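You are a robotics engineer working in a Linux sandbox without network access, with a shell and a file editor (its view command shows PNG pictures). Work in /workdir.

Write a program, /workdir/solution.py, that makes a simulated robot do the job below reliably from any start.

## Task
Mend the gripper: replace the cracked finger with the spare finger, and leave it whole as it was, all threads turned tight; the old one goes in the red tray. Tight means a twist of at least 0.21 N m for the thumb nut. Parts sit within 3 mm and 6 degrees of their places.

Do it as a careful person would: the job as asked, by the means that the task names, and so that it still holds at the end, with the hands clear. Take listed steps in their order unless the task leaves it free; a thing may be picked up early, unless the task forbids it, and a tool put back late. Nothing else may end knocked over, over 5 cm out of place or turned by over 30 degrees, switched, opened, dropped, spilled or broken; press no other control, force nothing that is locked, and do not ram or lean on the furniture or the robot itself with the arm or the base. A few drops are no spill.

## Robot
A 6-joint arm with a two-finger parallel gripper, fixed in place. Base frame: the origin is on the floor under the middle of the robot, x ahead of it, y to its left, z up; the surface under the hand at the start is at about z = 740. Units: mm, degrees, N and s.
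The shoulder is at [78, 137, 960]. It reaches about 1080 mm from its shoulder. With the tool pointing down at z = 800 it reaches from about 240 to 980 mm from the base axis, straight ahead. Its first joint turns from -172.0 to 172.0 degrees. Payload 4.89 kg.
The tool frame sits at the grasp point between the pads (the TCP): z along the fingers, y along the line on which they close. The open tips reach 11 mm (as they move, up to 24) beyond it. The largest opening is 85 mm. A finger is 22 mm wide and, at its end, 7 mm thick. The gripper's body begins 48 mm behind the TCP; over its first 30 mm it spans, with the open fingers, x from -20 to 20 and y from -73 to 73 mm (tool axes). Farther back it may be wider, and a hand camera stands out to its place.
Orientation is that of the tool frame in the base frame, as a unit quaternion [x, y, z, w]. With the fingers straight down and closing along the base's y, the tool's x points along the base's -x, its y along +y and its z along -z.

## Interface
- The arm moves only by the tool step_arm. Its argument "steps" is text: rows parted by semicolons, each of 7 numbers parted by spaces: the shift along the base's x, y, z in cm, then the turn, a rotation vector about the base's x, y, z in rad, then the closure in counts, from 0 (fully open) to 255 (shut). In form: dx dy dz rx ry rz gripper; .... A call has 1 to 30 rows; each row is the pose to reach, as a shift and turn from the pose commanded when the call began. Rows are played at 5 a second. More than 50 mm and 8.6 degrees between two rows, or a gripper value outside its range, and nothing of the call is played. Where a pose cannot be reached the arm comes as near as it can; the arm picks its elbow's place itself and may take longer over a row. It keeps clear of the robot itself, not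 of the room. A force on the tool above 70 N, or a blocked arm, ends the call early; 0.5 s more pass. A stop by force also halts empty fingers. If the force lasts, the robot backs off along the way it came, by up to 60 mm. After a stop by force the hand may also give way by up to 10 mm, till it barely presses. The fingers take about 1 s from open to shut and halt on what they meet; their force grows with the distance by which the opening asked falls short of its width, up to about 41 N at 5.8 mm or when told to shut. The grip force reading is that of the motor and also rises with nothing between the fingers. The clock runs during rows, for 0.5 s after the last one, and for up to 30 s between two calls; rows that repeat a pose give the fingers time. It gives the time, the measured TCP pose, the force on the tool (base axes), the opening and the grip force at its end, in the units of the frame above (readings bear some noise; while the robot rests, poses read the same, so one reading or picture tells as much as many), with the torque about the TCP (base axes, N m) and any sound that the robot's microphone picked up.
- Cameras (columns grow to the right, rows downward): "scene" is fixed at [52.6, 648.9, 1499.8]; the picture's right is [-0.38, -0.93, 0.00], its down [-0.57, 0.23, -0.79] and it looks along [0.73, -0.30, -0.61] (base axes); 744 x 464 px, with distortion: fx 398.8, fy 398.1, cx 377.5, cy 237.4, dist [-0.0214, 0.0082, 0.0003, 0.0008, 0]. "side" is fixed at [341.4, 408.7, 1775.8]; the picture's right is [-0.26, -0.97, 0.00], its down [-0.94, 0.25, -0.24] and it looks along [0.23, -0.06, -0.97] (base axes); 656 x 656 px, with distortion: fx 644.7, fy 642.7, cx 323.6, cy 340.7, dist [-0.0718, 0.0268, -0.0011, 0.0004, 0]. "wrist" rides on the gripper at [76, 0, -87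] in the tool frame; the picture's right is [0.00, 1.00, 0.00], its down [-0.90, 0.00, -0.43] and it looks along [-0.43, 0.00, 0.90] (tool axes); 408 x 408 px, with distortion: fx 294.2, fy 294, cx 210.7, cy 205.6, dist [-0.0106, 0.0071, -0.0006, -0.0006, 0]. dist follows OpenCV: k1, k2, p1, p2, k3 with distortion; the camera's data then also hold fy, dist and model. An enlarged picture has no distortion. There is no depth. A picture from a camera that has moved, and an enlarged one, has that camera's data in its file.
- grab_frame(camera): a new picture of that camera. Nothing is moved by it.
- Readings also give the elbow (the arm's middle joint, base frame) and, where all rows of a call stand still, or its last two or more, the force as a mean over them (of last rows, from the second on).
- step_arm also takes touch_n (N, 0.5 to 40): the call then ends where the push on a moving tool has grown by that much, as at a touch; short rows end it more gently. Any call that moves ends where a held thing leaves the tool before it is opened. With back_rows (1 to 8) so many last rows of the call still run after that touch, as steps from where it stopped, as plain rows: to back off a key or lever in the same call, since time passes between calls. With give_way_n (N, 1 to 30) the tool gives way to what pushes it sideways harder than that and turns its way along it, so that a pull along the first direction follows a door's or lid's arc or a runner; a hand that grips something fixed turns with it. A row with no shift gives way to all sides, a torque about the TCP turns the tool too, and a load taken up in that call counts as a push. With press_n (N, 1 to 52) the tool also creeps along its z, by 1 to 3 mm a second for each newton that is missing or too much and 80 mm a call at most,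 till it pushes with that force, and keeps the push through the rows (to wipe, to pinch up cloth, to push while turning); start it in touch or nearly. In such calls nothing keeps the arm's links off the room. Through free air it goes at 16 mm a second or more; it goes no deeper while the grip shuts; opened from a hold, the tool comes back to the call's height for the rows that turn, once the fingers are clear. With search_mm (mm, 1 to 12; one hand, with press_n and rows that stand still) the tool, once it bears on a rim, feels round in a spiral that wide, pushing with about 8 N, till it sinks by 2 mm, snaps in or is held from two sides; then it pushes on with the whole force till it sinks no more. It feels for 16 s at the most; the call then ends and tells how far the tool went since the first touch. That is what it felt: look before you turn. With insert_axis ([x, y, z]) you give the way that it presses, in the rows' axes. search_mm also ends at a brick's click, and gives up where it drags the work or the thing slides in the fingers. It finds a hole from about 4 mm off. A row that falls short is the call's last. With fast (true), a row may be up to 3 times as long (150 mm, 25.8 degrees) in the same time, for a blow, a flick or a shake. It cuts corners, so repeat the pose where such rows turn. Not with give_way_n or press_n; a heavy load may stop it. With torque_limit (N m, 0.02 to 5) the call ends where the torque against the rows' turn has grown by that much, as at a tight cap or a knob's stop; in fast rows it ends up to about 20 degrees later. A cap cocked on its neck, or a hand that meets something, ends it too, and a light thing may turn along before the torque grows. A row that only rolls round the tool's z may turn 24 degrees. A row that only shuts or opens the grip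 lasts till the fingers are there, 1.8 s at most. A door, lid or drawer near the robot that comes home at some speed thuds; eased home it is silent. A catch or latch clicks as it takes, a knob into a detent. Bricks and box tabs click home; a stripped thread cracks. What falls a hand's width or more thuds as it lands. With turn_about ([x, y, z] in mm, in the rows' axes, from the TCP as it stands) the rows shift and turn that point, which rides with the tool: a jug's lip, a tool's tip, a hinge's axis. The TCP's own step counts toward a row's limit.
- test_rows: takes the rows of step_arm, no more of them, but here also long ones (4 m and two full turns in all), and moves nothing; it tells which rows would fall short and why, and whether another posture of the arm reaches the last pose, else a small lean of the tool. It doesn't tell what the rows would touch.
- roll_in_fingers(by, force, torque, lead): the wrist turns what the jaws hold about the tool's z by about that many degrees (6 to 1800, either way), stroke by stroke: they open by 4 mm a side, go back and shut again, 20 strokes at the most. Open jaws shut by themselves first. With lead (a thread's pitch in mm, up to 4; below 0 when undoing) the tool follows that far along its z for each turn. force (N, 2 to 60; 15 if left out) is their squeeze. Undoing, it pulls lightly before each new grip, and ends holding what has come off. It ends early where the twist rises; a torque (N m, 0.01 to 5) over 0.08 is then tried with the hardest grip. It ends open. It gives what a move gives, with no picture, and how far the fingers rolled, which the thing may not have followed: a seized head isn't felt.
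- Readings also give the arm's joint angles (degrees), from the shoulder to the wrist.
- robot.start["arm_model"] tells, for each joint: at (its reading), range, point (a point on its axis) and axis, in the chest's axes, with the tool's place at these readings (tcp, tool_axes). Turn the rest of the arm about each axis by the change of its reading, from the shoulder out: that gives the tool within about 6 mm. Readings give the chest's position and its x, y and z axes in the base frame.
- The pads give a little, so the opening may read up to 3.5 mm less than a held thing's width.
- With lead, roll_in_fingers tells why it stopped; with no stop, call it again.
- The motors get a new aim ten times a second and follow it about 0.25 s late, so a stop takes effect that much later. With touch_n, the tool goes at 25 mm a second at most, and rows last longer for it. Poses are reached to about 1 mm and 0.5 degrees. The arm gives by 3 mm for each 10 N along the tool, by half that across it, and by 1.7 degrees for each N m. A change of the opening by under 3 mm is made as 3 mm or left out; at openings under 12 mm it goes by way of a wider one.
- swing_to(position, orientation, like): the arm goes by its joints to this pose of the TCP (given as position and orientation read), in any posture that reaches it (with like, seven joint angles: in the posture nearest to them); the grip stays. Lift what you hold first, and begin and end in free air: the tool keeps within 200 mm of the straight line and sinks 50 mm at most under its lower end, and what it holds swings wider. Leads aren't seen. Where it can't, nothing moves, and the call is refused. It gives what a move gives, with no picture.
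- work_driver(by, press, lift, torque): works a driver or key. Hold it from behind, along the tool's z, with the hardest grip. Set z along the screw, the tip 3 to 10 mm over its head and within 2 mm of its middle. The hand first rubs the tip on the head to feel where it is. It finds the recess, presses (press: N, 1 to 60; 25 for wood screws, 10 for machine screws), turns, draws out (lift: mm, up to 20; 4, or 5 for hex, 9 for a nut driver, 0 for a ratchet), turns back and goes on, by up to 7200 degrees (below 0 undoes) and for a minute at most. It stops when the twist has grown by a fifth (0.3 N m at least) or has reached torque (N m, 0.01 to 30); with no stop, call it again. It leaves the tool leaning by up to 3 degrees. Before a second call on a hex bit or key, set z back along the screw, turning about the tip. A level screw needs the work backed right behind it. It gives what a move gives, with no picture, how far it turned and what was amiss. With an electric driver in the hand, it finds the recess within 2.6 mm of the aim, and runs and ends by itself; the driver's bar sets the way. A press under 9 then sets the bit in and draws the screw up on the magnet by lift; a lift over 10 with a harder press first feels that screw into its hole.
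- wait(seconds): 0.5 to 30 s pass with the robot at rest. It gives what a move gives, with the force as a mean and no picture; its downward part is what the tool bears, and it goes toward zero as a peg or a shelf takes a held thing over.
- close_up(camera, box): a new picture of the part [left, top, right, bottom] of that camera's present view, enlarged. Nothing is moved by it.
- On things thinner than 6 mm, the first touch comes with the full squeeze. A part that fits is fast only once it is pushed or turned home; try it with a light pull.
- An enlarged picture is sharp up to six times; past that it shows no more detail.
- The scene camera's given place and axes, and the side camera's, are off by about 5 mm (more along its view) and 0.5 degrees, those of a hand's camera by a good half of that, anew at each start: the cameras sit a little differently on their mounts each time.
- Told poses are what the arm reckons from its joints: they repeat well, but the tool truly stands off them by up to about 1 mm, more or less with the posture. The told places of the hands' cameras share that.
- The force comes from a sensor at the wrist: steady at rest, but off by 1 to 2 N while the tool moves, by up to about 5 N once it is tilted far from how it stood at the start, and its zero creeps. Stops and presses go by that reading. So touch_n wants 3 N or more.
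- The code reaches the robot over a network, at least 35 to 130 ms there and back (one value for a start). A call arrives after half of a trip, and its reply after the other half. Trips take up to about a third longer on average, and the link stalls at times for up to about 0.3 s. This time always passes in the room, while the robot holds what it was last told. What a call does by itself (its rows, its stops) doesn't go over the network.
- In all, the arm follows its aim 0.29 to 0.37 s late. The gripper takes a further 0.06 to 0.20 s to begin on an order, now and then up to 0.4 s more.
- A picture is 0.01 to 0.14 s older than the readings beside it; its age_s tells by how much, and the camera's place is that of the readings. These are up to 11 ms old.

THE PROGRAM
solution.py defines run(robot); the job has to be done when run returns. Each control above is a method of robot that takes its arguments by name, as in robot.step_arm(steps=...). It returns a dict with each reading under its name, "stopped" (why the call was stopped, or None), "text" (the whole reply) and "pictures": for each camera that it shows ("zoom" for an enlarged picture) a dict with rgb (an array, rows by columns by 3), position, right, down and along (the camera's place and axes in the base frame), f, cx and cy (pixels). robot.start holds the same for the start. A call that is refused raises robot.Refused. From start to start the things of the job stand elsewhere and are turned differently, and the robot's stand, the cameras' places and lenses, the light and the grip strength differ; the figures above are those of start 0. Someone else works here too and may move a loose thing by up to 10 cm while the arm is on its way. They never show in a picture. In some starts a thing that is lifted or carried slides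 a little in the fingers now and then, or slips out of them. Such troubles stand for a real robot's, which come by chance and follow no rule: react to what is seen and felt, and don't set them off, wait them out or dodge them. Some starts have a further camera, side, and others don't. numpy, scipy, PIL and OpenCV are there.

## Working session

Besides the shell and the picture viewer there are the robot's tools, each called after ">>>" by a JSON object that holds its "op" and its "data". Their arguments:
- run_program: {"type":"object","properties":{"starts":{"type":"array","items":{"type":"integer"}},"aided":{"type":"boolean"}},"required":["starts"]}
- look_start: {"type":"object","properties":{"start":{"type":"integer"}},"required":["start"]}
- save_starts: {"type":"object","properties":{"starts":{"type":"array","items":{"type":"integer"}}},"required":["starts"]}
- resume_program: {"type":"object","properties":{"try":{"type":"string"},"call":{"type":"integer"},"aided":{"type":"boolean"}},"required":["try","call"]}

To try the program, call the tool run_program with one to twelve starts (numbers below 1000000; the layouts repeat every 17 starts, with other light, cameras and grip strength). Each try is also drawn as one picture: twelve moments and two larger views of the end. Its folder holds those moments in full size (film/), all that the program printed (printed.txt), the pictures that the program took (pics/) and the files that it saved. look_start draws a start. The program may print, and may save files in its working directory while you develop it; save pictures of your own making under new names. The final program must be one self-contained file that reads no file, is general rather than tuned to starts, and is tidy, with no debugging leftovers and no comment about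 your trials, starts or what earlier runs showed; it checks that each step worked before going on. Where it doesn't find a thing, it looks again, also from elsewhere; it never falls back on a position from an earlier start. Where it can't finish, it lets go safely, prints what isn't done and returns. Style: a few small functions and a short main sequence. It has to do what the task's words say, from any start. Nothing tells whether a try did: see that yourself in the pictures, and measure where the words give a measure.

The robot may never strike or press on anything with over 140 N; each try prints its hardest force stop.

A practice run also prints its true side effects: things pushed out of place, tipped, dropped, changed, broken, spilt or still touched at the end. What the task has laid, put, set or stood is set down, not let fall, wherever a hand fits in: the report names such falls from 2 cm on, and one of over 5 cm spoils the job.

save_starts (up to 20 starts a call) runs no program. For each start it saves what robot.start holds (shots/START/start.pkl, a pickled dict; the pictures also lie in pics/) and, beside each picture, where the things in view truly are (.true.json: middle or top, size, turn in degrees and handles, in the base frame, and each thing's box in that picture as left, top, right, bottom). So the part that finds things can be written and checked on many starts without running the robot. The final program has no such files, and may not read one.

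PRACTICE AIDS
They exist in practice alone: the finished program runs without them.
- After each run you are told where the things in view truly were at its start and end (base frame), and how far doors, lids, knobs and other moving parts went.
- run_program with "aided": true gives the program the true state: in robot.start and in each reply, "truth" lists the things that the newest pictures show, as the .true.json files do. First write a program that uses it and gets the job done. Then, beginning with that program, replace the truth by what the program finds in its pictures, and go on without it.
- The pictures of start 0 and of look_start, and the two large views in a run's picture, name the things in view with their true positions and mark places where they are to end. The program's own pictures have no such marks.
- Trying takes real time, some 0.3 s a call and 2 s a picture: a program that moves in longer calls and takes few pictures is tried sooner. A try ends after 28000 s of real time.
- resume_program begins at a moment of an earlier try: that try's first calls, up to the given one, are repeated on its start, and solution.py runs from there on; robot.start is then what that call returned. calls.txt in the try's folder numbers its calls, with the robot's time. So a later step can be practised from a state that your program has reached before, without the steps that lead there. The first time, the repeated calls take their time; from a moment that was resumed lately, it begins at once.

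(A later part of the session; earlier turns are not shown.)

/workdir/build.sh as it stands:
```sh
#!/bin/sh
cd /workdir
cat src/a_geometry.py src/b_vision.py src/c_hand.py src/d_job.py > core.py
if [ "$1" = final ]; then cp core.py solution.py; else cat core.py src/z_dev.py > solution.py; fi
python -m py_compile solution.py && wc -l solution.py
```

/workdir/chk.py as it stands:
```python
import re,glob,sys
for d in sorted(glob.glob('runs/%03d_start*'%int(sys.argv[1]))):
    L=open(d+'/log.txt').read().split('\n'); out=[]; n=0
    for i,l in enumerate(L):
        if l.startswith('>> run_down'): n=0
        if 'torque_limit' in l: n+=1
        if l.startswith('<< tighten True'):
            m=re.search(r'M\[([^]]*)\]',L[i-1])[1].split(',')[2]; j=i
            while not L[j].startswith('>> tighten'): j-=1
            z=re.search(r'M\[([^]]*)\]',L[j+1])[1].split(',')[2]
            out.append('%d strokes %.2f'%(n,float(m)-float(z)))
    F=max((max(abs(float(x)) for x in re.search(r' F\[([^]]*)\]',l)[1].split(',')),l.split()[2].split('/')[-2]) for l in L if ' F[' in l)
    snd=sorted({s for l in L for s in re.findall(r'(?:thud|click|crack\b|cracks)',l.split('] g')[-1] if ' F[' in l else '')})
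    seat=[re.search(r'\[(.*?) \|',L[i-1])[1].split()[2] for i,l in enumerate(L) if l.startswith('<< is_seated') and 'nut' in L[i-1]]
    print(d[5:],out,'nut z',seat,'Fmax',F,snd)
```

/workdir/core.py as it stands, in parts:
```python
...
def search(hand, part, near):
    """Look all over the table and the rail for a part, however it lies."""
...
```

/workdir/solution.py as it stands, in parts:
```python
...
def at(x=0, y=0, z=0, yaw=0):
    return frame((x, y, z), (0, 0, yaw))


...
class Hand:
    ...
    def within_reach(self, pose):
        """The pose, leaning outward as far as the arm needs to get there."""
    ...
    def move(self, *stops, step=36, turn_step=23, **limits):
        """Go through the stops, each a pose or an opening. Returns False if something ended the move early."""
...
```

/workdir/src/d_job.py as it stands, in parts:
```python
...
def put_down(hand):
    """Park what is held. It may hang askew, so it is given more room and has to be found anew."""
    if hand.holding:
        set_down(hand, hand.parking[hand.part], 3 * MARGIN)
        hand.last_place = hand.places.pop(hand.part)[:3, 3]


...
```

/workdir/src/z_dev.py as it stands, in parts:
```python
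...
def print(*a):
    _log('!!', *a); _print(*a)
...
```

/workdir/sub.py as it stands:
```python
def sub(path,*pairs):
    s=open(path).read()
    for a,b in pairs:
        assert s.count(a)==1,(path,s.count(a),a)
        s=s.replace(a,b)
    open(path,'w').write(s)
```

>>> {"op": "run_program", "data": {"starts": [3012,3013,3014,3015,3016,4406,4407,4408,4409,4410,4411,4412]}}

```text
start 3012: the program ran to its end; ended at 1035 s after 376 calls; force stops 0; side effects: none; picture: runs/045_start3012/film.png
truly, at the start (base frame, mm): blue finger middle [640.0, 580.0, 820.0], turned -90.0 degrees; blue finger middle [640.0, 515.0, 820.0], turned -90.0 degrees; blue finger middle [640.0, 450.0, 820.0], turned -90.0 degrees; spare finger middle [569.0, 235.0, 772.0], turned -98.0 degrees; blue finger middle [640.0, 320.0, 820.0], turned -90.0 degrees; keeper plate middle [640.0, 450.0, 809.0], turned -90.0 degrees; thumb nut middle [640.0, 628.0, 815.0], turned -90.0 degrees; thumb nut middle [640.0, 272.0, 815.0], turned -90.0 degrees; cracked finger middle [640.0, 385.0, 820.0], turned -90.0 degrees; red tray top [610.0, 722.0, 744.0], turned 87.0 degrees; green tray middle [569.0, 235.0, 750.0], turned -98.0 degrees
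truly, at the end (base frame, mm): blue finger middle [640.0, 580.0, 820.0], turned -90.0 degrees; blue finger middle [640.0, 515.0, 820.0], turned -90.0 degrees; blue finger middle [640.0, 450.0, 820.0], turned -90.0 degrees; spare finger middle [640.0, 385.0, 820.0], turned -90.0 degrees; blue finger middle [640.0, 320.0, 820.0], turned -90.0 degrees; keeper plate middle [640.0, 450.0, 809.0], turned -90.0 degrees; thumb nut middle [640.0, 628.0, 815.0], turned -94.0 degrees; thumb nut middle [640.0, 272.0, 815.0], turned -93.0 degrees; cracked finger middle [610.0, 723.0, 772.0], turned -94.0 degrees; red tray top [610.0, 722.0, 744.0], turned 86.0 degrees; green tray middle [569.0, 235.0, 750.0], turned -98.0 degrees; leaflet middle [857.0, 457.0, 873.0], turned -96.0 degrees
The gripper is mended.
calls 376 sim 1034.5 real 1236

start 3013: the program ran to its end; ended at 1037 s after 378 calls; force stops 0; side effects: none; picture: runs/045_start3013/film.png
truly, at the start (base frame, mm): blue finger middle [640.0, 480.0, 820.0], turned -90.0 degrees; blue finger middle [640.0, 415.0, 820.0], turned -90.0 degrees; blue finger middle [640.0, 350.0, 820.0], turned -90.0 degrees; spare finger middle [750.0, 72.0, 772.0], turned -123.0 degrees; blue finger middle [640.0, 220.0, 820.0], turned -90.0 degrees; keeper plate middle [640.0, 350.0, 809.0], turned -90.0 degrees; thumb nut middle [640.0, 528.0, 815.0], turned -90.0 degrees; thumb nut middle [640.0, 172.0, 815.0], turned -90.0 degrees; cracked finger middle [640.0, 285.0, 820.0], turned -90.0 degrees; red tray top [545.0, 543.0, 744.0], turned 94.0 degrees; red tray middle [545.0, 543.0, 750.0], turned 94.0 degrees
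truly, at the end (base frame, mm): blue finger middle [640.0, 480.0, 820.0], turned -90.0 degrees; blue finger middle [640.0, 415.0, 820.0], turned -90.0 degrees; blue finger middle [640.0, 350.0, 820.0], turned -90.0 degrees; spare finger middle [640.0, 285.0, 820.0], turned -90.0 degrees; blue finger middle [640.0, 220.0, 820.0], turned -90.0 degrees; keeper plate middle [640.0, 351.0, 809.0], turned -90.0 degrees; thumb nut middle [640.0, 528.0, 815.0], turned -97.0 degrees; thumb nut middle [640.0, 172.0, 815.0], turned -93.0 degrees; cracked finger middle [545.0, 544.0, 772.0], turned -86.0 degrees; red tray top [545.0, 543.0, 744.0], turned 94.0 degrees; green tray middle [750.0, 72.0, 750.0], turned -123.0 degrees; leaflet middle [866.0, 441.0, 873.0], turned -90.0 degrees
The gripper is mended.
calls 378 sim 1036.8 real 1251

start 3014: the program ran to its end; ended at 1066 s after 377 calls; force stops 0; side effects: none; picture: runs/045_start3014/film.png
truly, at the start (base frame, mm): blue finger middle [740.0, 530.0, 820.0], turned -90.0 degrees; blue finger middle [740.0, 465.0, 820.0], turned -90.0 degrees; blue finger middle [740.0, 400.0, 820.0], turned -90.0 degrees; spare finger middle [666.0, 113.0, 772.0], turned -85.0 degrees; blue finger middle [740.0, 270.0, 820.0], turned -90.0 degrees; keeper plate middle [740.0, 400.0, 809.0], turned -90.0 degrees; thumb nut middle [740.0, 578.0, 815.0], turned -90.0 degrees; thumb nut middle [740.0, 222.0, 815.0], turned -90.0 degrees; cracked finger middle [740.0, 335.0, 820.0], turned -90.0 degrees; red tray top [765.0, 635.0, 744.0], turned 156.0 degrees
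truly, at the end (base frame, mm): blue finger middle [740.0, 530.0, 820.0], turned -90.0 degrees; blue finger middle [740.0, 465.0, 820.0], turned -90.0 degrees; blue finger middle [740.0, 400.0, 820.0], turned -90.0 degrees; spare finger middle [740.0, 335.0, 820.0], turned -90.0 degrees; blue finger middle [740.0, 270.0, 820.0], turned -90.0 degrees; keeper plate middle [740.0, 400.0, 809.0], turned -90.0 degrees; thumb nut middle [740.0, 578.0, 815.0], turned -91.0 degrees; thumb nut middle [740.0, 222.0, 815.0], turned -97.0 degrees; cracked finger middle [759.0, 640.0, 772.0], turned 64.0 degrees; red tray top [765.0, 635.0, 744.0], turned 156.0 degrees; green tray middle [666.0, 113.0, 750.0], turned -85.0 degrees; leaflet middle [1004.0, 413.0, 873.0], turned -81.0 degrees
The gripper is mended.
calls 377 sim 1065.8 real 1271

start 3015: the program ran to its end; ended at 1528 s after 544 calls; force stops 0; side effects: none; picture: runs/045_start3015/film.png
truly, at the start (base frame, mm): blue finger middle [640.0, 530.0, 820.0], turned -90.0 degrees; blue finger middle [640.0, 465.0, 820.0], turned -90.0 degrees; blue finger middle [640.0, 400.0, 820.0], turned -90.0 degrees; spare finger middle [539.0, 232.0, 772.0], turned -111.0 degrees; blue finger middle [640.0, 270.0, 820.0], turned -90.0 degrees; keeper plate middle [640.0, 400.0, 809.0], turned -90.0 degrees; thumb nut middle [640.0, 578.0, 815.0], turned -90.0 degrees; thumb nut middle [640.0, 222.0, 815.0], turned -90.0 degrees; cracked finger middle [640.0, 335.0, 820.0], turned -90.0 degrees; red tray top [663.0, 656.0, 744.0], turned 75.0 degrees
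truly, at the end (base frame, mm): blue finger middle [640.0, 530.0, 820.0], turned -90.0 degrees; blue finger middle [640.0, 465.0, 820.0], turned -90.0 degrees; blue finger middle [640.0, 400.0, 820.0], turned -90.0 degrees; spare finger middle [640.0, 335.0, 820.0], turned -90.0 degrees; blue finger middle [640.0, 270.0, 820.0], turned -90.0 degrees; keeper plate middle [640.0, 401.0, 809.0], turned -90.0 degrees; thumb nut middle [640.0, 578.0, 815.0], turned -140.0 degrees; thumb nut middle [640.0, 222.0, 815.0], turned -91.0 degrees; cracked finger middle [663.0, 654.0, 772.0], turned -75.0 degrees; red tray top [663.0, 656.0, 744.0], turned 75.0 degrees; green tray middle [539.0, 232.0, 750.0], turned -111.0 degrees; leaflet middle [879.0, 425.0, 873.0], turned -94.0 degrees
Setback: the left thumb nut did not get to its place.
Setback: the left thumb nut did not get to its place.
The gripper is mended.
calls 544 sim 1528.2 real 1736

start 3016: the program ran to its end; ended at 1033 s after 385 calls; force stops 0; side effects: none; picture: runs/045_start3016/film.png
truly, at the start (base frame, mm): blue finger middle [690.0, 580.0, 820.0], turned -90.0 degrees; blue finger middle [690.0, 515.0, 820.0], turned -90.0 degrees; blue finger middle [690.0, 450.0, 820.0], turned -90.0 degrees; spare finger middle [737.0, 142.0, 772.0], turned -119.0 degrees; blue finger middle [690.0, 320.0, 820.0], turned -90.0 degrees; keeper plate middle [690.0, 450.0, 809.0], turned -90.0 degrees; thumb nut middle [690.0, 628.0, 815.0], turned -90.0 degrees; thumb nut middle [690.0, 272.0, 815.0], turned -90.0 degrees; cracked finger middle [690.0, 385.0, 820.0], turned -90.0 degrees; red tray top [587.0, 605.0, 744.0], turned -38.0 degrees; red tray middle [587.0, 605.0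, 750.0], turned -38.0 degrees
truly, at the end (base frame, mm): blue finger middle [690.0, 580.0, 820.0], turned -90.0 degrees; blue finger middle [690.0, 515.0, 820.0], turned -90.0 degrees; blue finger middle [690.0, 450.0, 820.0], turned -90.0 degrees; spare finger middle [690.0, 385.0, 820.0], turned -90.0 degrees; blue finger middle [690.0, 320.0, 820.0], turned -90.0 degrees; keeper plate middle [690.0, 451.0, 809.0], turned -90.0 degrees; thumb nut middle [690.0, 628.0, 815.0], turned -94.0 degrees; thumb nut middle [690.0, 272.0, 815.0], turned -90.0 degrees; cracked finger middle [587.0, 604.0, 772.0], turned -99.0 degrees; red tray top [587.0, 605.0, 744.0], turned -38.0 degrees; green tray middle [737.0, 142.0, 750.0], turned -119.0 degrees; leaflet middle [948.0, 490.0, 873.0], turned -90.0 degrees; red tray middle [587.0, 605.0, 750.0], turned -38.0 degrees
The gripper is mended.
calls 385 sim 1033.1 real 1259

start 4406: the program ran to its end; ended at 1042 s after 374 calls; force stops 0; side effects: none; picture: runs/045_start4406/film.png
truly, at the start (base frame, mm): blue finger middle [640.0, 580.0, 820.0], turned -90.0 degrees; blue finger middle [640.0, 515.0, 820.0], turned -90.0 degrees; blue finger middle [640.0, 450.0, 820.0], turned -90.0 degrees; spare finger middle [569.0, 235.0, 772.0], turned -98.0 degrees; blue finger middle [640.0, 320.0, 820.0], turned -90.0 degrees; keeper plate middle [640.0, 450.0, 809.0], turned -90.0 degrees; thumb nut middle [640.0, 628.0, 815.0], turned -90.0 degrees; thumb nut middle [640.0, 272.0, 815.0], turned -90.0 degrees; cracked finger middle [640.0, 385.0, 820.0], turned -90.0 degrees; red tray top [610.0, 722.0, 744.0], turned 87.0 degrees; green tray middle [569.0, 235.0, 750.0], turned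 -98.0 degrees
truly, at the end (base frame, mm): blue finger middle [640.0, 580.0, 820.0], turned -90.0 degrees; blue finger middle [640.0, 515.0, 820.0], turned -90.0 degrees; blue finger middle [640.0, 450.0, 820.0], turned -90.0 degrees; spare finger middle [640.0, 385.0, 820.0], turned -90.0 degrees; blue finger middle [640.0, 320.0, 820.0], turned -90.0 degrees; keeper plate middle [640.0, 451.0, 809.0], turned -90.0 degrees; thumb nut middle [640.0, 628.0, 815.0], turned -90.0 degrees; thumb nut middle [640.0, 272.0, 815.0], turned -94.0 degrees; cracked finger middle [610.0, 721.0, 772.0], turned -94.0 degrees; red tray top [610.0, 722.0, 744.0], turned 87.0 degrees; green tray middle [569.0, 235.0, 750.0], turned -98.0 degrees; leaflet middle [857.0, 457.0, 873.0], turned -96.0 degrees
The gripper is mended.
calls 374 sim 1042.0 real 1226

start 4407: the program ran to its end; ended at 1016 s after 376 calls; force stops 0; side effects: none; picture: runs/045_start4407/film.png
truly, at the start (base frame, mm): blue finger middle [640.0, 480.0, 820.0], turned -90.0 degrees; blue finger middle [640.0, 415.0, 820.0], turned -90.0 degrees; blue finger middle [640.0, 350.0, 820.0], turned -90.0 degrees; spare finger middle [750.0, 72.0, 772.0], turned -123.0 degrees; blue finger middle [640.0, 220.0, 820.0], turned -90.0 degrees; keeper plate middle [640.0, 350.0, 809.0], turned -90.0 degrees; thumb nut middle [640.0, 528.0, 815.0], turned -90.0 degrees; thumb nut middle [640.0, 172.0, 815.0], turned -90.0 degrees; cracked finger middle [640.0, 285.0, 820.0], turned -90.0 degrees; red tray top [545.0, 543.0, 744.0], turned 94.0 degrees; red tray middle [545.0, 543.0, 750.0], turned 94.0 degrees
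truly, at the end (base frame, mm): blue finger middle [640.0, 480.0, 820.0], turned -90.0 degrees; blue finger middle [640.0, 415.0, 820.0], turned -90.0 degrees; blue finger middle [640.0, 350.0, 820.0], turned -90.0 degrees; spare finger middle [640.0, 285.0, 820.0], turned -90.0 degrees; blue finger middle [640.0, 220.0, 820.0], turned -90.0 degrees; keeper plate middle [640.0, 350.0, 809.0], turned -90.0 degrees; thumb nut middle [640.0, 528.0, 815.0], turned -94.0 degrees; thumb nut middle [640.0, 172.0, 815.0], turned -98.0 degrees; cracked finger middle [546.0, 544.0, 772.0], turned -85.0 degrees; red tray top [545.0, 543.0, 744.0], turned 94.0 degrees; green tray middle [750.0, 72.0, 750.0], turned -123.0 degrees; leaflet middle [866.0, 441.0, 873.0], turned -90.0 degrees
The gripper is mended.
calls 376 sim 1015.9 real 1253

start 4408: the program ran to its end; ended at 1076 s after 376 calls; force stops 0; side effects: none; picture: runs/045_start4408/film.png
truly, at the start (base frame, mm): blue finger middle [740.0, 530.0, 820.0], turned -90.0 degrees; blue finger middle [740.0, 465.0, 820.0], turned -90.0 degrees; blue finger middle [740.0, 400.0, 820.0], turned -90.0 degrees; spare finger middle [666.0, 113.0, 772.0], turned -85.0 degrees; blue finger middle [740.0, 270.0, 820.0], turned -90.0 degrees; keeper plate middle [740.0, 400.0, 809.0], turned -90.0 degrees; thumb nut middle [740.0, 578.0, 815.0], turned -90.0 degrees; thumb nut middle [740.0, 222.0, 815.0], turned -90.0 degrees; cracked finger middle [740.0, 335.0, 820.0], turned -90.0 degrees; red tray top [765.0, 635.0, 744.0], turned 156.0 degrees
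truly, at the end (base frame, mm): blue finger middle [740.0, 530.0, 820.0], turned -90.0 degrees; blue finger middle [740.0, 465.0, 820.0], turned -90.0 degrees; blue finger middle [740.0, 400.0, 820.0], turned -90.0 degrees; spare finger middle [740.0, 335.0, 820.0], turned -90.0 degrees; blue finger middle [740.0, 270.0, 820.0], turned -90.0 degrees; keeper plate middle [740.0, 400.0, 809.0], turned -90.0 degrees; thumb nut middle [740.0, 578.0, 815.0], turned -94.0 degrees; thumb nut middle [740.0, 222.0, 815.0], turned -94.0 degrees; cracked finger middle [760.0, 639.0, 772.0], turned 63.0 degrees; red tray top [765.0, 635.0, 744.0], turned 156.0 degrees; green tray middle [666.0, 113.0, 750.0], turned -85.0 degrees; leaflet middle [1004.0, 413.0, 873.0], turned -81.0 degrees
The gripper is mended.
calls 376 sim 1076.2 real 1295

start 4409: the program ran to its end; ended at 995 s after 373 calls; force stops 0; side effects: none; picture: runs/045_start4409/film.png
truly, at the start (base frame, mm): blue finger middle [640.0, 530.0, 820.0], turned -90.0 degrees; blue finger middle [640.0, 465.0, 820.0], turned -90.0 degrees; blue finger middle [640.0, 400.0, 820.0], turned -90.0 degrees; spare finger middle [539.0, 232.0, 772.0], turned -111.0 degrees; blue finger middle [640.0, 270.0, 820.0], turned -90.0 degrees; keeper plate middle [640.0, 400.0, 809.0], turned -90.0 degrees; thumb nut middle [640.0, 578.0, 815.0], turned -90.0 degrees; thumb nut middle [640.0, 222.0, 815.0], turned -90.0 degrees; cracked finger middle [640.0, 335.0, 820.0], turned -90.0 degrees; red tray top [663.0, 656.0, 744.0], turned 75.0 degrees; green tray middle [539.0, 232.0, 750.0], turned -111.0 degrees; red tray middle [663.0, 656.0, 750.0], turned 75.0 degrees
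truly, at the end (base frame, mm): blue finger middle [640.0, 530.0, 820.0], turned -90.0 degrees; blue finger middle [640.0, 465.0, 820.0], turned -90.0 degrees; blue finger middle [640.0, 400.0, 820.0], turned -90.0 degrees; spare finger middle [640.0, 335.0, 820.0], turned -90.0 degrees; blue finger middle [640.0, 270.0, 820.0], turned -90.0 degrees; keeper plate middle [640.0, 400.0, 809.0], turned -90.0 degrees; thumb nut middle [640.0, 578.0, 815.0], turned -86.0 degrees; thumb nut middle [640.0, 222.0, 815.0], turned -91.0 degrees; cracked finger middle [663.0, 655.0, 772.0], turned -75.0 degrees; red tray top [663.0, 656.0, 744.0], turned 75.0 degrees; green tray middle [539.0, 232.0, 750.0], turned -111.0 degrees; leaflet middle [879.0, 425.0, 873.0], turned -94.0 degrees
The gripper is mended.
calls 373 sim 995.5 real 1226

start 4410: the program ran to its end; ended at 1052 s after 390 calls; force stops 0; side effects: none; picture: runs/045_start4410/film.png
truly, at the start (base frame, mm): blue finger middle [690.0, 580.0, 820.0], turned -90.0 degrees; blue finger middle [690.0, 515.0, 820.0], turned -90.0 degrees; blue finger middle [690.0, 450.0, 820.0], turned -90.0 degrees; spare finger middle [737.0, 142.0, 772.0], turned -119.0 degrees; blue finger middle [690.0, 320.0, 820.0], turned -90.0 degrees; keeper plate middle [690.0, 450.0, 809.0], turned -90.0 degrees; thumb nut middle [690.0, 628.0, 815.0], turned -90.0 degrees; thumb nut middle [690.0, 272.0, 815.0], turned -90.0 degrees; cracked finger middle [690.0, 385.0, 820.0], turned -90.0 degrees; red tray top [587.0, 605.0, 744.0], turned -38.0 degrees
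truly, at the end (base frame, mm): blue finger middle [690.0, 580.0, 820.0], turned -90.0 degrees; blue finger middle [690.0, 515.0, 820.0], turned -90.0 degrees; blue finger middle [690.0, 450.0, 820.0], turned -90.0 degrees; spare finger middle [690.0, 385.0, 820.0], turned -90.0 degrees; blue finger middle [690.0, 320.0, 820.0], turned -90.0 degrees; keeper plate middle [691.0, 451.0, 809.0], turned -90.0 degrees; thumb nut middle [690.0, 628.0, 815.0], turned -94.0 degrees; thumb nut middle [690.0, 272.0, 815.0], turned -90.0 degrees; cracked finger middle [587.0, 606.0, 772.0], turned -98.0 degrees; red tray top [587.0, 605.0, 744.0], turned -38.0 degrees; green tray middle [737.0, 142.0, 750.0], turned -119.0 degrees; leaflet middle [948.0, 490.0, 873.0], turned -90.0 degrees; red tray middle [587.0, 605.0, 750.0], turned -38.0 degrees
The gripper is mended.
calls 390 sim 1052.2 real 1315

start 4411: the program ran to its end; ended at 1025 s after 377 calls; force stops 0; side effects: none; picture: runs/045_start4411/film.png
truly, at the start (base frame, mm): blue finger middle [792.0, -467.0, 820.0], turned -135.0 degrees; blue finger middle [746.0, -513.0, 820.0], turned -135.0 degrees; blue finger middle [700.0, -559.0, 820.0], turned -135.0 degrees; spare finger middle [529.0, -767.0, 772.0], turned -109.0 degrees; blue finger middle [608.0, -651.0, 820.0], turned -135.0 degrees; keeper plate middle [700.0, -559.0, 809.0], turned -135.0 degrees; thumb nut middle [826.0, -433.0, 815.0], turned -135.0 degrees; thumb nut middle [574.0, -684.0, 815.0], turned -135.0 degrees; cracked finger middle [654.0, -605.0, 820.0], turned -135.0 degrees; red tray top [847.0, -406.0, 744.0], turned 63.0 degrees
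truly, at the end (base frame, mm): blue finger middle [792.0, -467.0, 820.0], turned -135.0 degrees; blue finger middle [746.0, -513.0, 820.0], turned -135.0 degrees; blue finger middle [700.0, -559.0, 820.0], turned -135.0 degrees; spare finger middle [654.0, -604.0, 820.0], turned -135.0 degrees; blue finger middle [608.0, -651.0, 820.0], turned -135.0 degrees; keeper plate middle [700.0, -559.0, 809.0], turned -135.0 degrees; thumb nut middle [826.0, -433.0, 815.0], turned -136.0 degrees; thumb nut middle [574.0, -684.0, 815.0], turned -139.0 degrees; cracked finger middle [859.0, -384.0, 772.0], turned -117.0 degrees; red tray top [847.0, -406.0, 744.0], turned 63.0 degrees; green tray middle [529.0, -767.0, 750.0], turned -109.0 degrees; leaflet middle [871.0, -719.0, 873.0], turned -141.0 degrees
The gripper is mended.
calls 377 sim 1024.8 real 1243

start 4412: the program ran to its end; ended at 1041 s after 376 calls; force stops 0; side effects: none; picture: runs/045_start4412/film.png
truly, at the start (base frame, mm): blue finger middle [740.0, 480.0, 820.0], turned -90.0 degrees; blue finger middle [740.0, 415.0, 820.0], turned -90.0 degrees; blue finger middle [740.0, 350.0, 820.0], turned -90.0 degrees; spare finger middle [632.0, 45.0, 772.0], turned -84.0 degrees; blue finger middle [740.0, 220.0, 820.0], turned -90.0 degrees; keeper plate middle [740.0, 350.0, 809.0], turned -90.0 degrees; thumb nut middle [740.0, 528.0, 815.0], turned -90.0 degrees; thumb nut middle [740.0, 172.0, 815.0], turned -90.0 degrees; cracked finger middle [740.0, 285.0, 820.0], turned -90.0 degrees; red tray top [752.0, 564.0, 744.0], turned 124.0 degrees; green tray middle [632.0, 45.0, 750.0], turned -84.0 degrees
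truly, at the end (base frame, mm): blue finger middle [740.0, 480.0, 820.0], turned -90.0 degrees; blue finger middle [740.0, 415.0, 820.0], turned -90.0 degrees; blue finger middle [740.0, 350.0, 820.0], turned -90.0 degrees; spare finger middle [740.0, 285.0, 820.0], turned -90.0 degrees; blue finger middle [740.0, 220.0, 820.0], turned -90.0 degrees; keeper plate middle [740.0, 351.0, 809.0], turned -90.0 degrees; thumb nut middle [740.0, 528.0, 815.0], turned -94.0 degrees; thumb nut middle [740.0, 172.0, 815.0], turned -94.0 degrees; cracked finger middle [750.0, 582.0, 772.0], turned 94.0 degrees; red tray top [752.0, 564.0, 744.0], turned 124.0 degrees; green tray middle [632.0, 45.0, 750.0], turned -84.0 degrees; leaflet middle [1020.0, 329.0, 873.0], turned -90.0 degrees
The gripper is mended.
calls 376 sim 1041.0 real 1300
```

```bash
cd /workdir && python chk.py 45; grep -n '^>> [sgtu]\|^<< search\|!!\|left the tool' runs/045_start3015/log.txt | grep -v 'tighten\|take_off' | cut -c1-200; for s in 3016 4410; do echo $s; grep '^<< lower\|^>> search\|^>> [tdprs].*\[.[a-z]' runs/045_start$s/log.txt | cut -c1-40 | tr '\n' ';'; done
```

```text
045_start3012 ['19 strokes 0.52', '19 strokes 0.52'] nut z ['66.12', '66.19'] Fmax (10.0, 'unscrew') []
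045_start3013 ['19 strokes 0.57', '19 strokes 0.50'] nut z ['65.97', '66.05'] Fmax (9.7, 'unscrew') []
045_start3014 ['19 strokes 0.44', '19 strokes 0.62'] nut z ['65.89', '65.84'] Fmax (9.3, 'unscrew') []
045_start3015 ['19 strokes 0.46', '19 strokes 0.42'] nut z ['65.87', '65.65'] Fmax (9.8, 'unscrew') []
045_start3016 ['19 strokes 0.49', '19 strokes 0.43'] nut z ['65.91', '65.82'] Fmax (9.4, 'unscrew') []
045_start4406 ['19 strokes 0.43', '19 strokes 0.50'] nut z ['66.03', '65.91'] Fmax (9.3, 'unscrew') []
045_start4407 ['19 strokes 0.47', '19 strokes 0.58'] nut z ['66.15', '66.04'] Fmax (9.5, 'unscrew') []
045_start4408 ['19 strokes 0.46', '19 strokes 0.40'] nut z ['66.18', '66.09'] Fmax (9.6, 'unscrew') []
045_start4409 ['19 strokes 0.46', '19 strokes 0.45'] nut z ['65.58', '65.75'] Fmax (9.5, 'unscrew') []
045_start4410 ['19 strokes 0.45', '19 strokes 0.44'] nut z ['65.91', '65.83'] Fmax (9.1, 'unscrew') []
045_start4411 ['19 strokes 0.47', '19 strokes 0.58'] nut z ['65.61', '66.01'] Fmax (9.1, 'unscrew') []
045_start4412 ['19 strokes 0.45', '19 strokes 0.51'] nut z ['65.86', '65.70'] Fmax (9.3, 'unscrew') []
36:>> search ['spare finger', ''] real 52
53:<< search [168.23 -100.65 3.82 | yaw 158.96 zx -0.17 zy -0.15]
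56:>> grasp ['left thumb nut', '[-178.00 0.00 66.00 | yaw 180.00 zx 0.00 zy 0.00]', '[-178.00 0.00 93.00 | yaw -0.00 zx 0.00 zy 0.00]', ''] real 130
85:70 t230 set_down/carry/move r23  [-177.79 -30.04 129.50 | yaw -124.35 zx -0.07 zy -0.22] F[0.4, 0.1, 0.1] M[-0.02, 0.04, 0.01] w18.9 g0 STOP stopped in row 5: the held thing left the tool; the comm
86:!! Setback: the left thumb nut did not get to its place.
99:>> search ['left thumb nut', ''] real 287
116:<< search [-177.14 -52.94 17.59 | yaw 45.08 zx -0.26 zy -0.25]
118:>> turn_up ['left thumb nut', '[-177.14 -52.94 17.59 | yaw 45.08 zx -0.26 zy -0.25]', 'plain False w30 [-174.44 -57.76 28.19 | yaw 120.00 zx 14.48 zy -25.66]'] real 326
119:>> grasp ['left thumb nut', '[-177.14 -52.94 17.59 | yaw 45.08 zx -0.26 zy -0.25]', '[-174.44 -57.76 28.19 | yaw -60.00 zx -14.48 zy 25.66]', ''] real 326
136:>> search ['left thumb nut', ''] real 382
152:<< search [0.88 -152.41 17.49 | yaw -92.73 zx 0.05 zy 0.24]
154:>> turn_up ['left thumb nut', '[0.88 -152.41 17.49 | yaw -92.73 zx 0.05 zy 0.24]', 'plain True w30 [6.39 -152.36 28.12 | yaw 180.00 zx 30.00 zy -0.00]'] real 422
155:>> grasp ['left thumb nut', '[0.88 -152.41 17.49 | yaw -92.73 zx 0.05 zy 0.24]', '[10.31 -152.36 28.12 | yaw -0.00 zx -30.00 zy 0.00]', ''] real 422
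172:>> search ['left thumb nut', ''] real 450
189:<< search [-12.68 -145.79 13.28 | yaw -85.01 zx 89.75 zy -0.24]
191:>> turn_up ['left thumb nut', '[-12.68 -145.79 13.28 | yaw -85.01 zx 89.75 zy -0.24]', 'plain True w30 [4.82 -145.86 27.20 | yaw 179.76 zx 30.00 zy -0.12]'] real 508
192:>> grasp ['left thumb nut', '[-12.68 -145.79 13.28 | yaw -85.01 zx 89.75 zy -0.24]', '[11.46 -145.89 27.20 | yaw -0.24 zx -30.00 zy 0.12]', ''] real 508
209:>> search ['left thumb nut', ''] real 567
226:<< search [-0.39 -149.80 -0.65 | yaw 178.75 zx 0.15 zy -0.03]
228:>> grasp ['left thumb nut', '[-0.39 -149.80 -0.65 | yaw 178.75 zx 0.15 zy -0.03]', '[-0.33 -149.81 25.64 | yaw -1.25 zx -0.15 zy 0.03]', ''] real 631
245:>> grasp ['right thumb nut', '[178.00 0.00 66.00 | yaw 180.00 zx 0.00 zy 0.00]', '[178.00 0.00 93.00 | yaw -0.00 zx 0.00 zy 0.00]', ''] real 671
283:>> grasp ['keeper plate', '[0.00 0.00 62.00 | yaw 180.00 zx 0.00 zy 0.00]', '[0.00 0.00 86.16 | yaw -0.00 zx 0.00 zy 0.00]', ''] real 857
312:>> tray_place ['[-255.07 22.89 0.00 | yaw 165.38 zx 0.00 zy 0.00]'] real 900
314:>> grasp ['cracked finger', '[65.00 0.00 52.00 | yaw 180.00 zx 0.00 zy 0.00]', '[65.00 0.00 90.00 | yaw -0.00 zx 0.00 zy 0.00]', ''] real 902
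324:>> slide_of [] real 931
356:>> grasp ['spare finger', '[168.29 -100.47 3.97 | yaw 158.85 zx -0.17 zy -0.15]', '[168.18 -100.57 41.97 | yaw -21.15 zx 0.17 zy 0.15]', ''] real 969
365:>> slide_of [] real 990
442:>> grasp ['keeper plate', '[-0.05 -259.42 -0.19 | yaw 179.97 zx 0.00 zy 0.00]', '[-0.05 -259.42 23.97 | yaw -0.03 zx 0.00 zy 0.00]', ''] real 1078
450:>> slide_of [] real 1087
455:>> slide_of [] real 1103
477:>> screw_on ['left thumb nut'] real 1130
482:>> grasp ['left thumb nut', '[-108.72 -166.25 -0.27 | yaw 179.99 zx 0.00 zy 0.00]', '[-108.72 -166.25 26.00 | yaw -0.01 zx 0.00 zy 0.00]', ''] real 1136
490:349 t1010 insert/carry/move r20  [-124.90 -144.49 54.20 | yaw 179.79 zx -0.00 zy -0.32] F[-0.3, -0.4, -0.4] M[0.0, -0.09, 0.0] w17.8 g0 STOP stopped in row 6: the held thing left the tool; the com
491:!! Setback: the left thumb nut did not get to its place.
503:>> screw_on ['left thumb nut'] real 1169
504:>> search ['left thumb nut', ''] real 1169
521:<< search [-123.91 -169.14 13.85 | yaw 90.37 zx -86.29 zy 3.70]
523:>> turn_up ['left thumb nut', '[-123.91 -169.14 13.85 | yaw 90.37 zx -86.29 zy 3.70]', 'plain True w30 [-141.37 -168.01 27.77 | yaw -3.70 zx -29.93 zy 1.85]'] real 1209
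524:>> grasp ['left thumb nut', '[-123.91 -169.14 13.85 | yaw 90.37 zx -86.29 zy 3.70]', '[-148.00 -167.58 27.78 | yaw 176.30 zx 29.93 zy -1.85]', ''] real 1209
543:>> search ['left thumb nut', ''] real 1265
560:<< search [-0.28 -149.81 -0.51 | yaw 55.13 zx 0.17 zy 0.00]
562:>> grasp ['left thumb nut', '[-0.28 -149.81 -0.51 | yaw 175.13 zx 0.17 zy 0.00]', '[-0.22 -149.81 25.78 | yaw -4.87 zx -0.17 zy -0.00]', ''] real 1301
571:>> slide_of [] real 1332
647:>> screw_on ['right thumb nut'] real 1514
652:>> grasp ['right thumb nut', '[101.62 -184.39 -0.18 | yaw 179.75 zx 0.00 zy 0.00]', '[101.62 -184.39 26.09 | yaw -0.25 zx 0.00 zy 0.00]', ''] real 1520
661:>> slide_of [] real 1546
736:!! The gripper is mended.
738:!! calls 544 sim 1528.2 real 1736
3016
>> search ['spare finger', ''] real 51;>> take_off ['left thumb nut'] real 126;<< lower 0.10000000000001563;>> take_off ['right thumb nut'] real 283;<< lower 0.10000000000001563;>> take_off ['keeper plate'] real 453;<< lower 0.5427030685562855;>> discard ['cracked finger'] real 480;<< lower 0.29999999999996163;>> put_on ['spare finger'] real 596;<< lower 0.2999999999999545;>> refit ['keeper plate'] real 677;>> put_on ['keeper plate'] real 755;<< lower 0.14270306855620163;>> screw_on ['left thumb nut'] real 834;<< lower 7.431579621880701;<< lower 8.4315796218807;<< lower -0.06842037811929913;>> screw_on ['right thumb nut'] real 106;<< lower 0.03157962188072361;4410
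>> search ['spare finger', ''] real 46;>> take_off ['left thumb nut'] real 124;<< lower 0.20000000000004547;>> take_off ['right thumb nut'] real 300;<< lower -0.10000000000002274;>> take_off ['keeper plate'] real 467;<< lower 0.34270306855624;>> discard ['cracked finger'] real 495;<< lower 0.10000000000003695;>> put_on ['spare finger'] real 598;<< lower 0.0;>> refit ['keeper plate'] real 693;>> put_on ['keeper plate'] real 772;<< lower 0.5427030685562926;>> screw_on ['left thumb nut'] real 847;<< lower -0.2684203781193446;>> screw_on ['right thumb nut'] real 106;<< lower 7.131579621880746;<< lower 6.931579621880701;<< lower 6.731579621880655;<< lower -0.16842037811932187;
```

```bash
cd /workdir && python - <<'EOF'
import glob,re,collections
C=collections.defaultdict(collections.Counter); many=[]
for f in sorted(glob.glob('runs/0*_start*/log.txt')):
    if int(f[5:8]) not in (29,35,36,37,38,41,42,43,45): continue
    cur=None;n=0;part=None;last=''
    for l in open(f):
        if '    fit' in l: part=re.search(r'fit (.*?) (\[|None)',l)[1]
        if 'insert/lower/move' in l: last='i'
        elif 'set_down/lower/move' in l: last='s'
        if l.startswith('<< lower') and last=='i':
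            n+=1
            if float(l.split()[2])<3.5:
                C[part.replace('left ','').replace('right ','')][n]+=1
                if n>2: many.append((f[5:-8],int(f[5:-8].split('start')[1])%17,part,n))
                n=0
        if l.startswith('!! Setback'): n=0
for k,v in C.items(): print(k,sorted(v.items()))
print(many)
EOF
grep -n -A42 "^>> screw_on \['right" runs/045_start4410/log.txt | grep -v 'close_up\|travel' | cut -c1-165; grep -A9 "^>> is_seated \['right" runs/045_start4410/log.txt | tail -1 | cut -c1-160;  grep "fit right" runs/045_start4410/log.txt | tail -1 | cut -c1-160; grep -B6 '<< run_down' runs/045_start4410/log.txt | cut -c1-150 | tail -4
```

```text
spare finger [(1, 101), (2, 3), (3, 3)]
keeper plate [(1, 102), (2, 3), (3, 1)]
thumb nut [(1, 193), (2, 8), (3, 9), (4, 2)]
cracked finger [(1, 92), (2, 3)]
[('029_start111', 9, 'left thumb nut', 3), ('036_start128', 9, 'spare finger', 3), ('037_start136', 0, 'right thumb nut', 3), ('038_start341159', 3, 'right thumb nut', 3), ('038_start42150', 7, 'spare finger', 3), ('038_start86154', 15, 'left thumb nut', 3), ('038_start97155', 0, 'right thumb nut', 3), ('041_start201', 14, 'right thumb nut', 3), ('041_start207', 3, 'left thumb nut', 4), ('042_start222', 1, 'keeper plate', 3), ('043_start3001', 9, 'left thumb nut', 3), ('043_start3009', 0, 'left thumb nut', 3), ('043_start3010', 1, 'spare finger', 3), ('045_start3016', 7, 'left thumb nut', 3), ('045_start4410', 7, 'right thumb nut', 4)]
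416:>> screw_on ['right thumb nut'] real 1067
417-303 t849 fetch/locate/move r1  [-178.20 0.01 149.80 | yaw -179.35 zx -0.00 zy 0.00] F[-0.3, -0.1, -0.3] M[0.0, -0.04, -0.01] w43.2 g0  
420-    fit right thumb nut [109.98 -165.54 -0.12 | yaw -179.59 zx 0.00 zy 0.00] tilt 0 agree [0.96] (0.3s) 
421->> grasp ['right thumb nut', '[109.98 -165.54 -0.12 | yaw -179.59 zx 0.00 zy 0.00]', '[109.98 -165.54 26.15 | yaw 0.41 zx 0.00 zy 0.00]', ''] real 1073
422-306 t855 fetch/grasp/move r1  [110.01 -165.78 96.60 | yaw -179.35 zx -0.00 zy 0.00] F[0.4, 0.2, 0.8] M[-0.02, 0.07, -0.02] w43.2 g0  
424-308 t858 grasp/align/move r2  [110.11 -165.28 150.00 | yaw -179.67 zx -0.00 zy 0.16] F[-0.3, -0.1, -0.2] M[0.01, -0.04, -0.01] w43.2 g0  
425-309 t860 grasp/align/move r2  [110.11 -165.28 150.00 | yaw -179.67 zx -0.00 zy 0.16] F[-0.2, -0.2, -0.2] M[0.03, -0.02, -0.01] w43.2 g0  
426-310 t865 fetch/grasp/move r22 {'touch_n': 8} [110.01 -165.88 26.10 | yaw -179.67 zx -0.00 zy 0.16] F[0.2, 0.0, 0.5] M[0.0, 0.03, -0.01] w43.2 g0  
427-311 t868 fetch/grasp/move r2  [110.01 -165.88 26.10 | yaw -179.67 zx -0.00 zy 0.16] F[0.3, -0.1, 0.6] M[0.0, 0.04, -0.01] w27.5 g43  
428-<< grasp [0.00 0.00 26.27 | yaw -0.00 zx 0.00 zy 0.00]
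429-312 t876 insert/carry/move r21  [178.10 -0.37 119.10 | yaw -179.67 zx -0.00 zy 0.16] F[-0.3, -0.3, -0.8] M[0.05, -0.04, -0.01] w27.5 g43  
430->> slide_of [] real 1094
432-    fit right thumb nut [177.75 -0.57 91.73 | yaw -179.67 zx 0.14 zy 0.14] tilt 0 agree [0.9] (0.6s) 
433-<< slide_of [-0.  0.  0.]
434->> lower ['[178.00 0.00 73.80 | yaw 180.00 zx 0.00 zy 0.00]', ''] real 1095
435-314 t878 lower/align/move r2  [178.10 -0.47 119.00 | yaw 179.84 zx 0.00 zy 0.16] F[-0.4, -0.4, -0.9] M[0.05, -0.04, -0.03] w27.5 g43  
436-315 t879 lower/align/move r2  [177.20 0.43 119.60 | yaw 179.84 zx -0.16 zy -0.32] F[-0.4, -0.2, -1.1] M[0.02, -0.05, -0.02] w27.5 g43  
437-316 t881 insert/lower/move r16 {'touch_n': 5} [178.00 0.53 107.20 | yaw 179.84 zx -0.16 zy -0.32] F[0.0, 0.2, -1.0] M[-0.03, 0.04, -0.01] w27.5 g43 STOP stopped 
438-<< lower 7.131579621880746
439-317 t882 insert/carry/move r2  [177.80 -0.27 119.90 | yaw 179.84 zx 0.00 zy 0.16] F[0.1, -0.5, -1.0] M[0.06, 0.04, 0.0] w27.5 g43  
440->> slide_of [] real 1103
442-    fit right thumb nut [177.48 -0.46 92.57 | yaw 179.84 zx 0.13 zy 0.14] tilt 0 agree [0.92] (1.3s) 
443-<< slide_of [-0.  0.  0.]
444->> lower ['[176.80 0.00 73.80 | yaw 180.00 zx 0.00 zy 0.00]', ''] real 1105
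445-319 t884 lower/align/move r2  [176.60 0.13 118.70 | yaw -179.67 zx -0.00 zy 0.16] F[0.0, -0.5, -0.7] M[0.07, 0.02, -0.01] w27.5 g42  
446-320 t885 lower/align/move r2  [177.00 0.03 119.40 | yaw 179.84 zx -0.16 zy -0.32] F[0.5, -0.4, -0.5] M[0.05, 0.08, -0.02] w27.5 g42  
447-321 t887 insert/lower/move r16 {'touch_n': 5} [177.20 0.33 107.00 | yaw 179.84 zx -0.16 zy -0.32] F[0.0, -0.6, -0.4] M[0.04, 0.0, -0.01] w27.5 g43 STOP stopped i
448-<< lower 6.931579621880701
449-322 t889 insert/carry/move r2  [178.00 0.03 120.00 | yaw 179.84 zx 0.32 zy -0.00] F[0.1, 0.0, -0.7] M[0.01, 0.04, -0.01] w27.5 g43  
450->> slide_of [] real 1111
452-    fit right thumb nut [177.49 -0.09 92.63 | yaw 179.84 zx 0.46 zy -0.02] tilt 0 agree [0.92] (0.7s) 
453-<< slide_of [-0.  0.  0.]
454->> lower ['[179.20 -0.00 73.80 | yaw 180.00 zx 0.00 zy 0.00]', ''] real 1113
455-324 t891 lower/align/move r2  [178.80 -0.27 118.70 | yaw -179.67 zx -0.08 zy 0.08] F[-0.1, 0.0, -0.4] M[0.0, 0.0, -0.01] w27.5 g42  
456-325 t892 lower/align/move r2  [178.90 -0.27 119.60 | yaw 179.84 zx 0.00 zy 0.16] F[0.0, 0.1, -0.9] M[-0.03, 0.02, -0.01] w27.5 g43  
457-326 t894 insert/lower/move r16 {'touch_n': 5} [178.20 0.23 106.80 | yaw 179.84 zx 0.00 zy 0.16] F[-0.2, 0.9, -1.2] M[0.03, -0.01, 0.0] w27.5 g43 STOP stopped in 
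458-<< lower 6.731579621880655
<< is_seated True
    fit right thumb nut [177.95 -0.08 65.83 | yaw 179.19 zx -0.00 zy 0.11] tilt 0 agree [0.87 0.89 0.9 ] (0.4s) 
380 t1037 run_down/tighten/move r2  [177.70 -0.37 93.90 | yaw -154.99 zx -0.04 zy 0.16] F[-0.6, -0.5, 0.6] M[0.04, -0.06, 0.39] w27.5 g36  
381 t1038 run_down/tighten/move r2  [177.80 -0.27 93.90 | yaw -158.55 zx -0.09 zy 0.06] F[-1.0, -0.8, 1.9] M[-0.05, 0.27, 0.44] w28.0 g35  
<< tighten True
<< run_down True
```

```bash
cd /workdir && ./build.sh final && cmp core.py solution.py && grep -n 'print(\|open(\|pickle\|truth\|imwrite\|sleep\|TODO\|debug\|trial' solution.py; grep -n '#' solution.py | cut -c1-150; awk 'length>120' solution.py | wc -l; tail -36 solution.py; python -c "print([s%17 for s in range(7001,7025)])"
```

```text
1185 solution.py
1165:            print(f"Setback: {setback}.")
1179:        print("The gripper is mended.")
1182:        print(f"Stopped: {trouble}. Not done: {undone}.")
18:TABLE = 740                       # height of the table in the base frame
19:TABLE_COLOUR = (165, 148, 113)    # its colour in a well balanced picture
20:SLOTS = (-130, -65, 0, 65, 130)   # the fingers' places along the rail
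21:STUDS = (-178, 178)               # the nuts' places along the rail
23:THREAD = 7.8                      # a nut's travel on its stud
24:CLEAR = 150                       # at this height the empty hand passes over all the parts
25:LOW, MARGIN = 28, 12              # a carried part's least height, and its least distance from things
26:LANE = -70                        # long moves run along this line, in front of the rail
27:GAPE = 13                         # the jaws open this much wider than the part
28:NUT_HOLD = 27                     # the TCP's height over the base of a nut that it turns
29:UPRIGHT = 20                      # a part that leans more than this has fallen over
30:SWING = 56                        # the hand may turn this far either way beside a finger
31:LEAD = 1.25 * 2 * SWING / 360     # a nut's travel in one such stroke
32:TIGHT = 0.36                      # N m, the twist that the nuts are given
44:# ---------------------------------------------------------------- geometry
208:# ---------------------------------------------------------------- seeing
248:# middle: the height at which the part is gripped; slides: how far beside that it can be gripped, too;
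249:# rests: the pitch and spin of each way in which it can lie
470:# ---------------------------------------------------------------- moving
481:        self.gain = 1                       # the white balance of the wrist camera
482:        self.places = {}                    # the pose of each thing that is known to stand upright
483:        self.seats, self.parking = {}, {}   # where each part belongs, and where it can be put down
484:        self.last_place = np.zeros(3)       # where the search for a lost part begins
485:        self.attempt = 0                    # how often the present step has gone wrong
486:        self.missed = []                    # the tool's poses in the grips that have just failed
487:        self.part = self.held = None        # the part last gripped, and its pose in the tool's frame
612:        sag = max(self.part.middle - margin, 0)     # a tall part may slide down by more than the margin
649:# ---------------------------------------------------------------- finding the way round the bench
754:# ---------------------------------------------------------------- finding the parts
786:    guesses = [pose @ at(x) for x in sorted(part.slides, key=abs)]      # the plate's windows all look alike
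808:# ---------------------------------------------------------------- choosing grips
810:# stance: a frame at the part's middle whose z is about upward; plain: whether it is the grip for the part's next move
873:    if part is PLATE:       # it can also be taken by a flange alone, or by the bar beside a window
899:# ---------------------------------------------------------------- handling the parts
944:    place = hand.parking[PLATE] @ at(yaw=180 * hand.attempt)       # the arm may reach only one of the ends
968:        hand.move(at(0, np.copysign(55, y) - y, 3) @ hand.aim, step=8)      # out from under the rail
998:        if short > 22:      # too high for a near miss
1014:# ---------------------------------------------------------------- the threads
1065:# ---------------------------------------------------------------- the steps of the job
0
    if hand.holding:
        set_down(hand, hand.parking[hand.part], 3 * MARGIN)
        hand.last_place = hand.places.pop(hand.part)[:3, 3]


def insist(hand, step, part):
    """Do a step. After a setback, put down what is held and try again."""
    for attempt in range(7):
        hand.attempt = attempt
        try:
            if attempt:
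                put_down(hand)
                find_parking(hand)
            return step(hand, part)
        except Setback as setback:
            print(f"Setback: {setback}.")
            hand.last_place = hand.pose[:3, 3]
    raise Trouble("it went wrong too often")


def run(robot):
    hand = Hand(robot)
    steps = [(take_off, NUTS[0]), (take_off, NUTS[1]), (take_off, PLATE), (discard, CRACKED),
             (put_on, SPARE), (refit, PLATE), (screw_on, NUTS[0]), (screw_on, NUTS[1])]
    try:
        get_ready(hand)
        while steps:
            insist(hand, *steps[0])
            del steps[0]
        print("The gripper is mended.")
    except (Trouble, robot.Refused) as trouble:
        undone = ", ".join(f"{step.__name__.replace('_', ' ')} the {part.name}" for step, part in steps)
        print(f"Stopped: {trouble}. Not done: {undone}.")
    with suppress(Trouble, robot.Refused):
        put_down(hand)
        hand.move(hand.within_reach(at(z=max(250 - hand.aim[2, 3], 0)) @ hand.aim))
[14, 15, 16, 0, 1, 2, 3, 4, 5, 6, 7, 8, 9, 10, 11, 12, 13, 14, 15, 16, 0, 1, 2, 3]
```

```bash
cd /workdir && cat > ed17.py <<'EOF'
from sub import sub
sub('src/d_job.py',
 ('''def run(robot):
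''', '''def withdraw(hand):
    """Put down whatever is still held, and lift the hand clear."""
    with suppress(Trouble, hand.robot.Refused):
        put_down(hand)
    with suppress(hand.robot.Refused):
        hand.move(hand.within_reach(at(z=max(250 - hand.aim[2, 3], 0)) @ hand.aim))


def run(robot):
'''),
 ('''    with suppress(Trouble, robot.Refused):
        put_down(hand)
        hand.move(hand.within_reach(at(z=max(250 - hand.aim[2, 3], 0)) @ hand.aim))
''', '''    withdraw(hand)
'''),
)
EOF
python ed17.py && ./build.sh final && mkdir -p old/v46 && cp src/*.py solution.py old/v46/ && tail -24 solution.py && md5sum solution.py
```

```text
1191 solution.py


def withdraw(hand):
    """Put down whatever is still held, and lift the hand clear."""
    with suppress(Trouble, hand.robot.Refused):
        put_down(hand)
    with suppress(hand.robot.Refused):
        hand.move(hand.within_reach(at(z=max(250 - hand.aim[2, 3], 0)) @ hand.aim))


def run(robot):
    hand = Hand(robot)
    steps = [(take_off, NUTS[0]), (take_off, NUTS[1]), (take_off, PLATE), (discard, CRACKED),
             (put_on, SPARE), (refit, PLATE), (screw_on, NUTS[0]), (screw_on, NUTS[1])]
    try:
        get_ready(hand)
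        while steps:
            insist(hand, *steps[0])
            del steps[0]
        print("The gripper is mended.")
    except (Trouble, robot.Refused) as trouble:
        undone = ", ".join(f"{step.__name__.replace('_', ' ')} the {part.name}" for step, part in steps)
        print(f"Stopped: {trouble}. Not done: {undone}.")
    withdraw(hand)
932ff09006cf63f84a1df711fd7fdea0  solution.py
```

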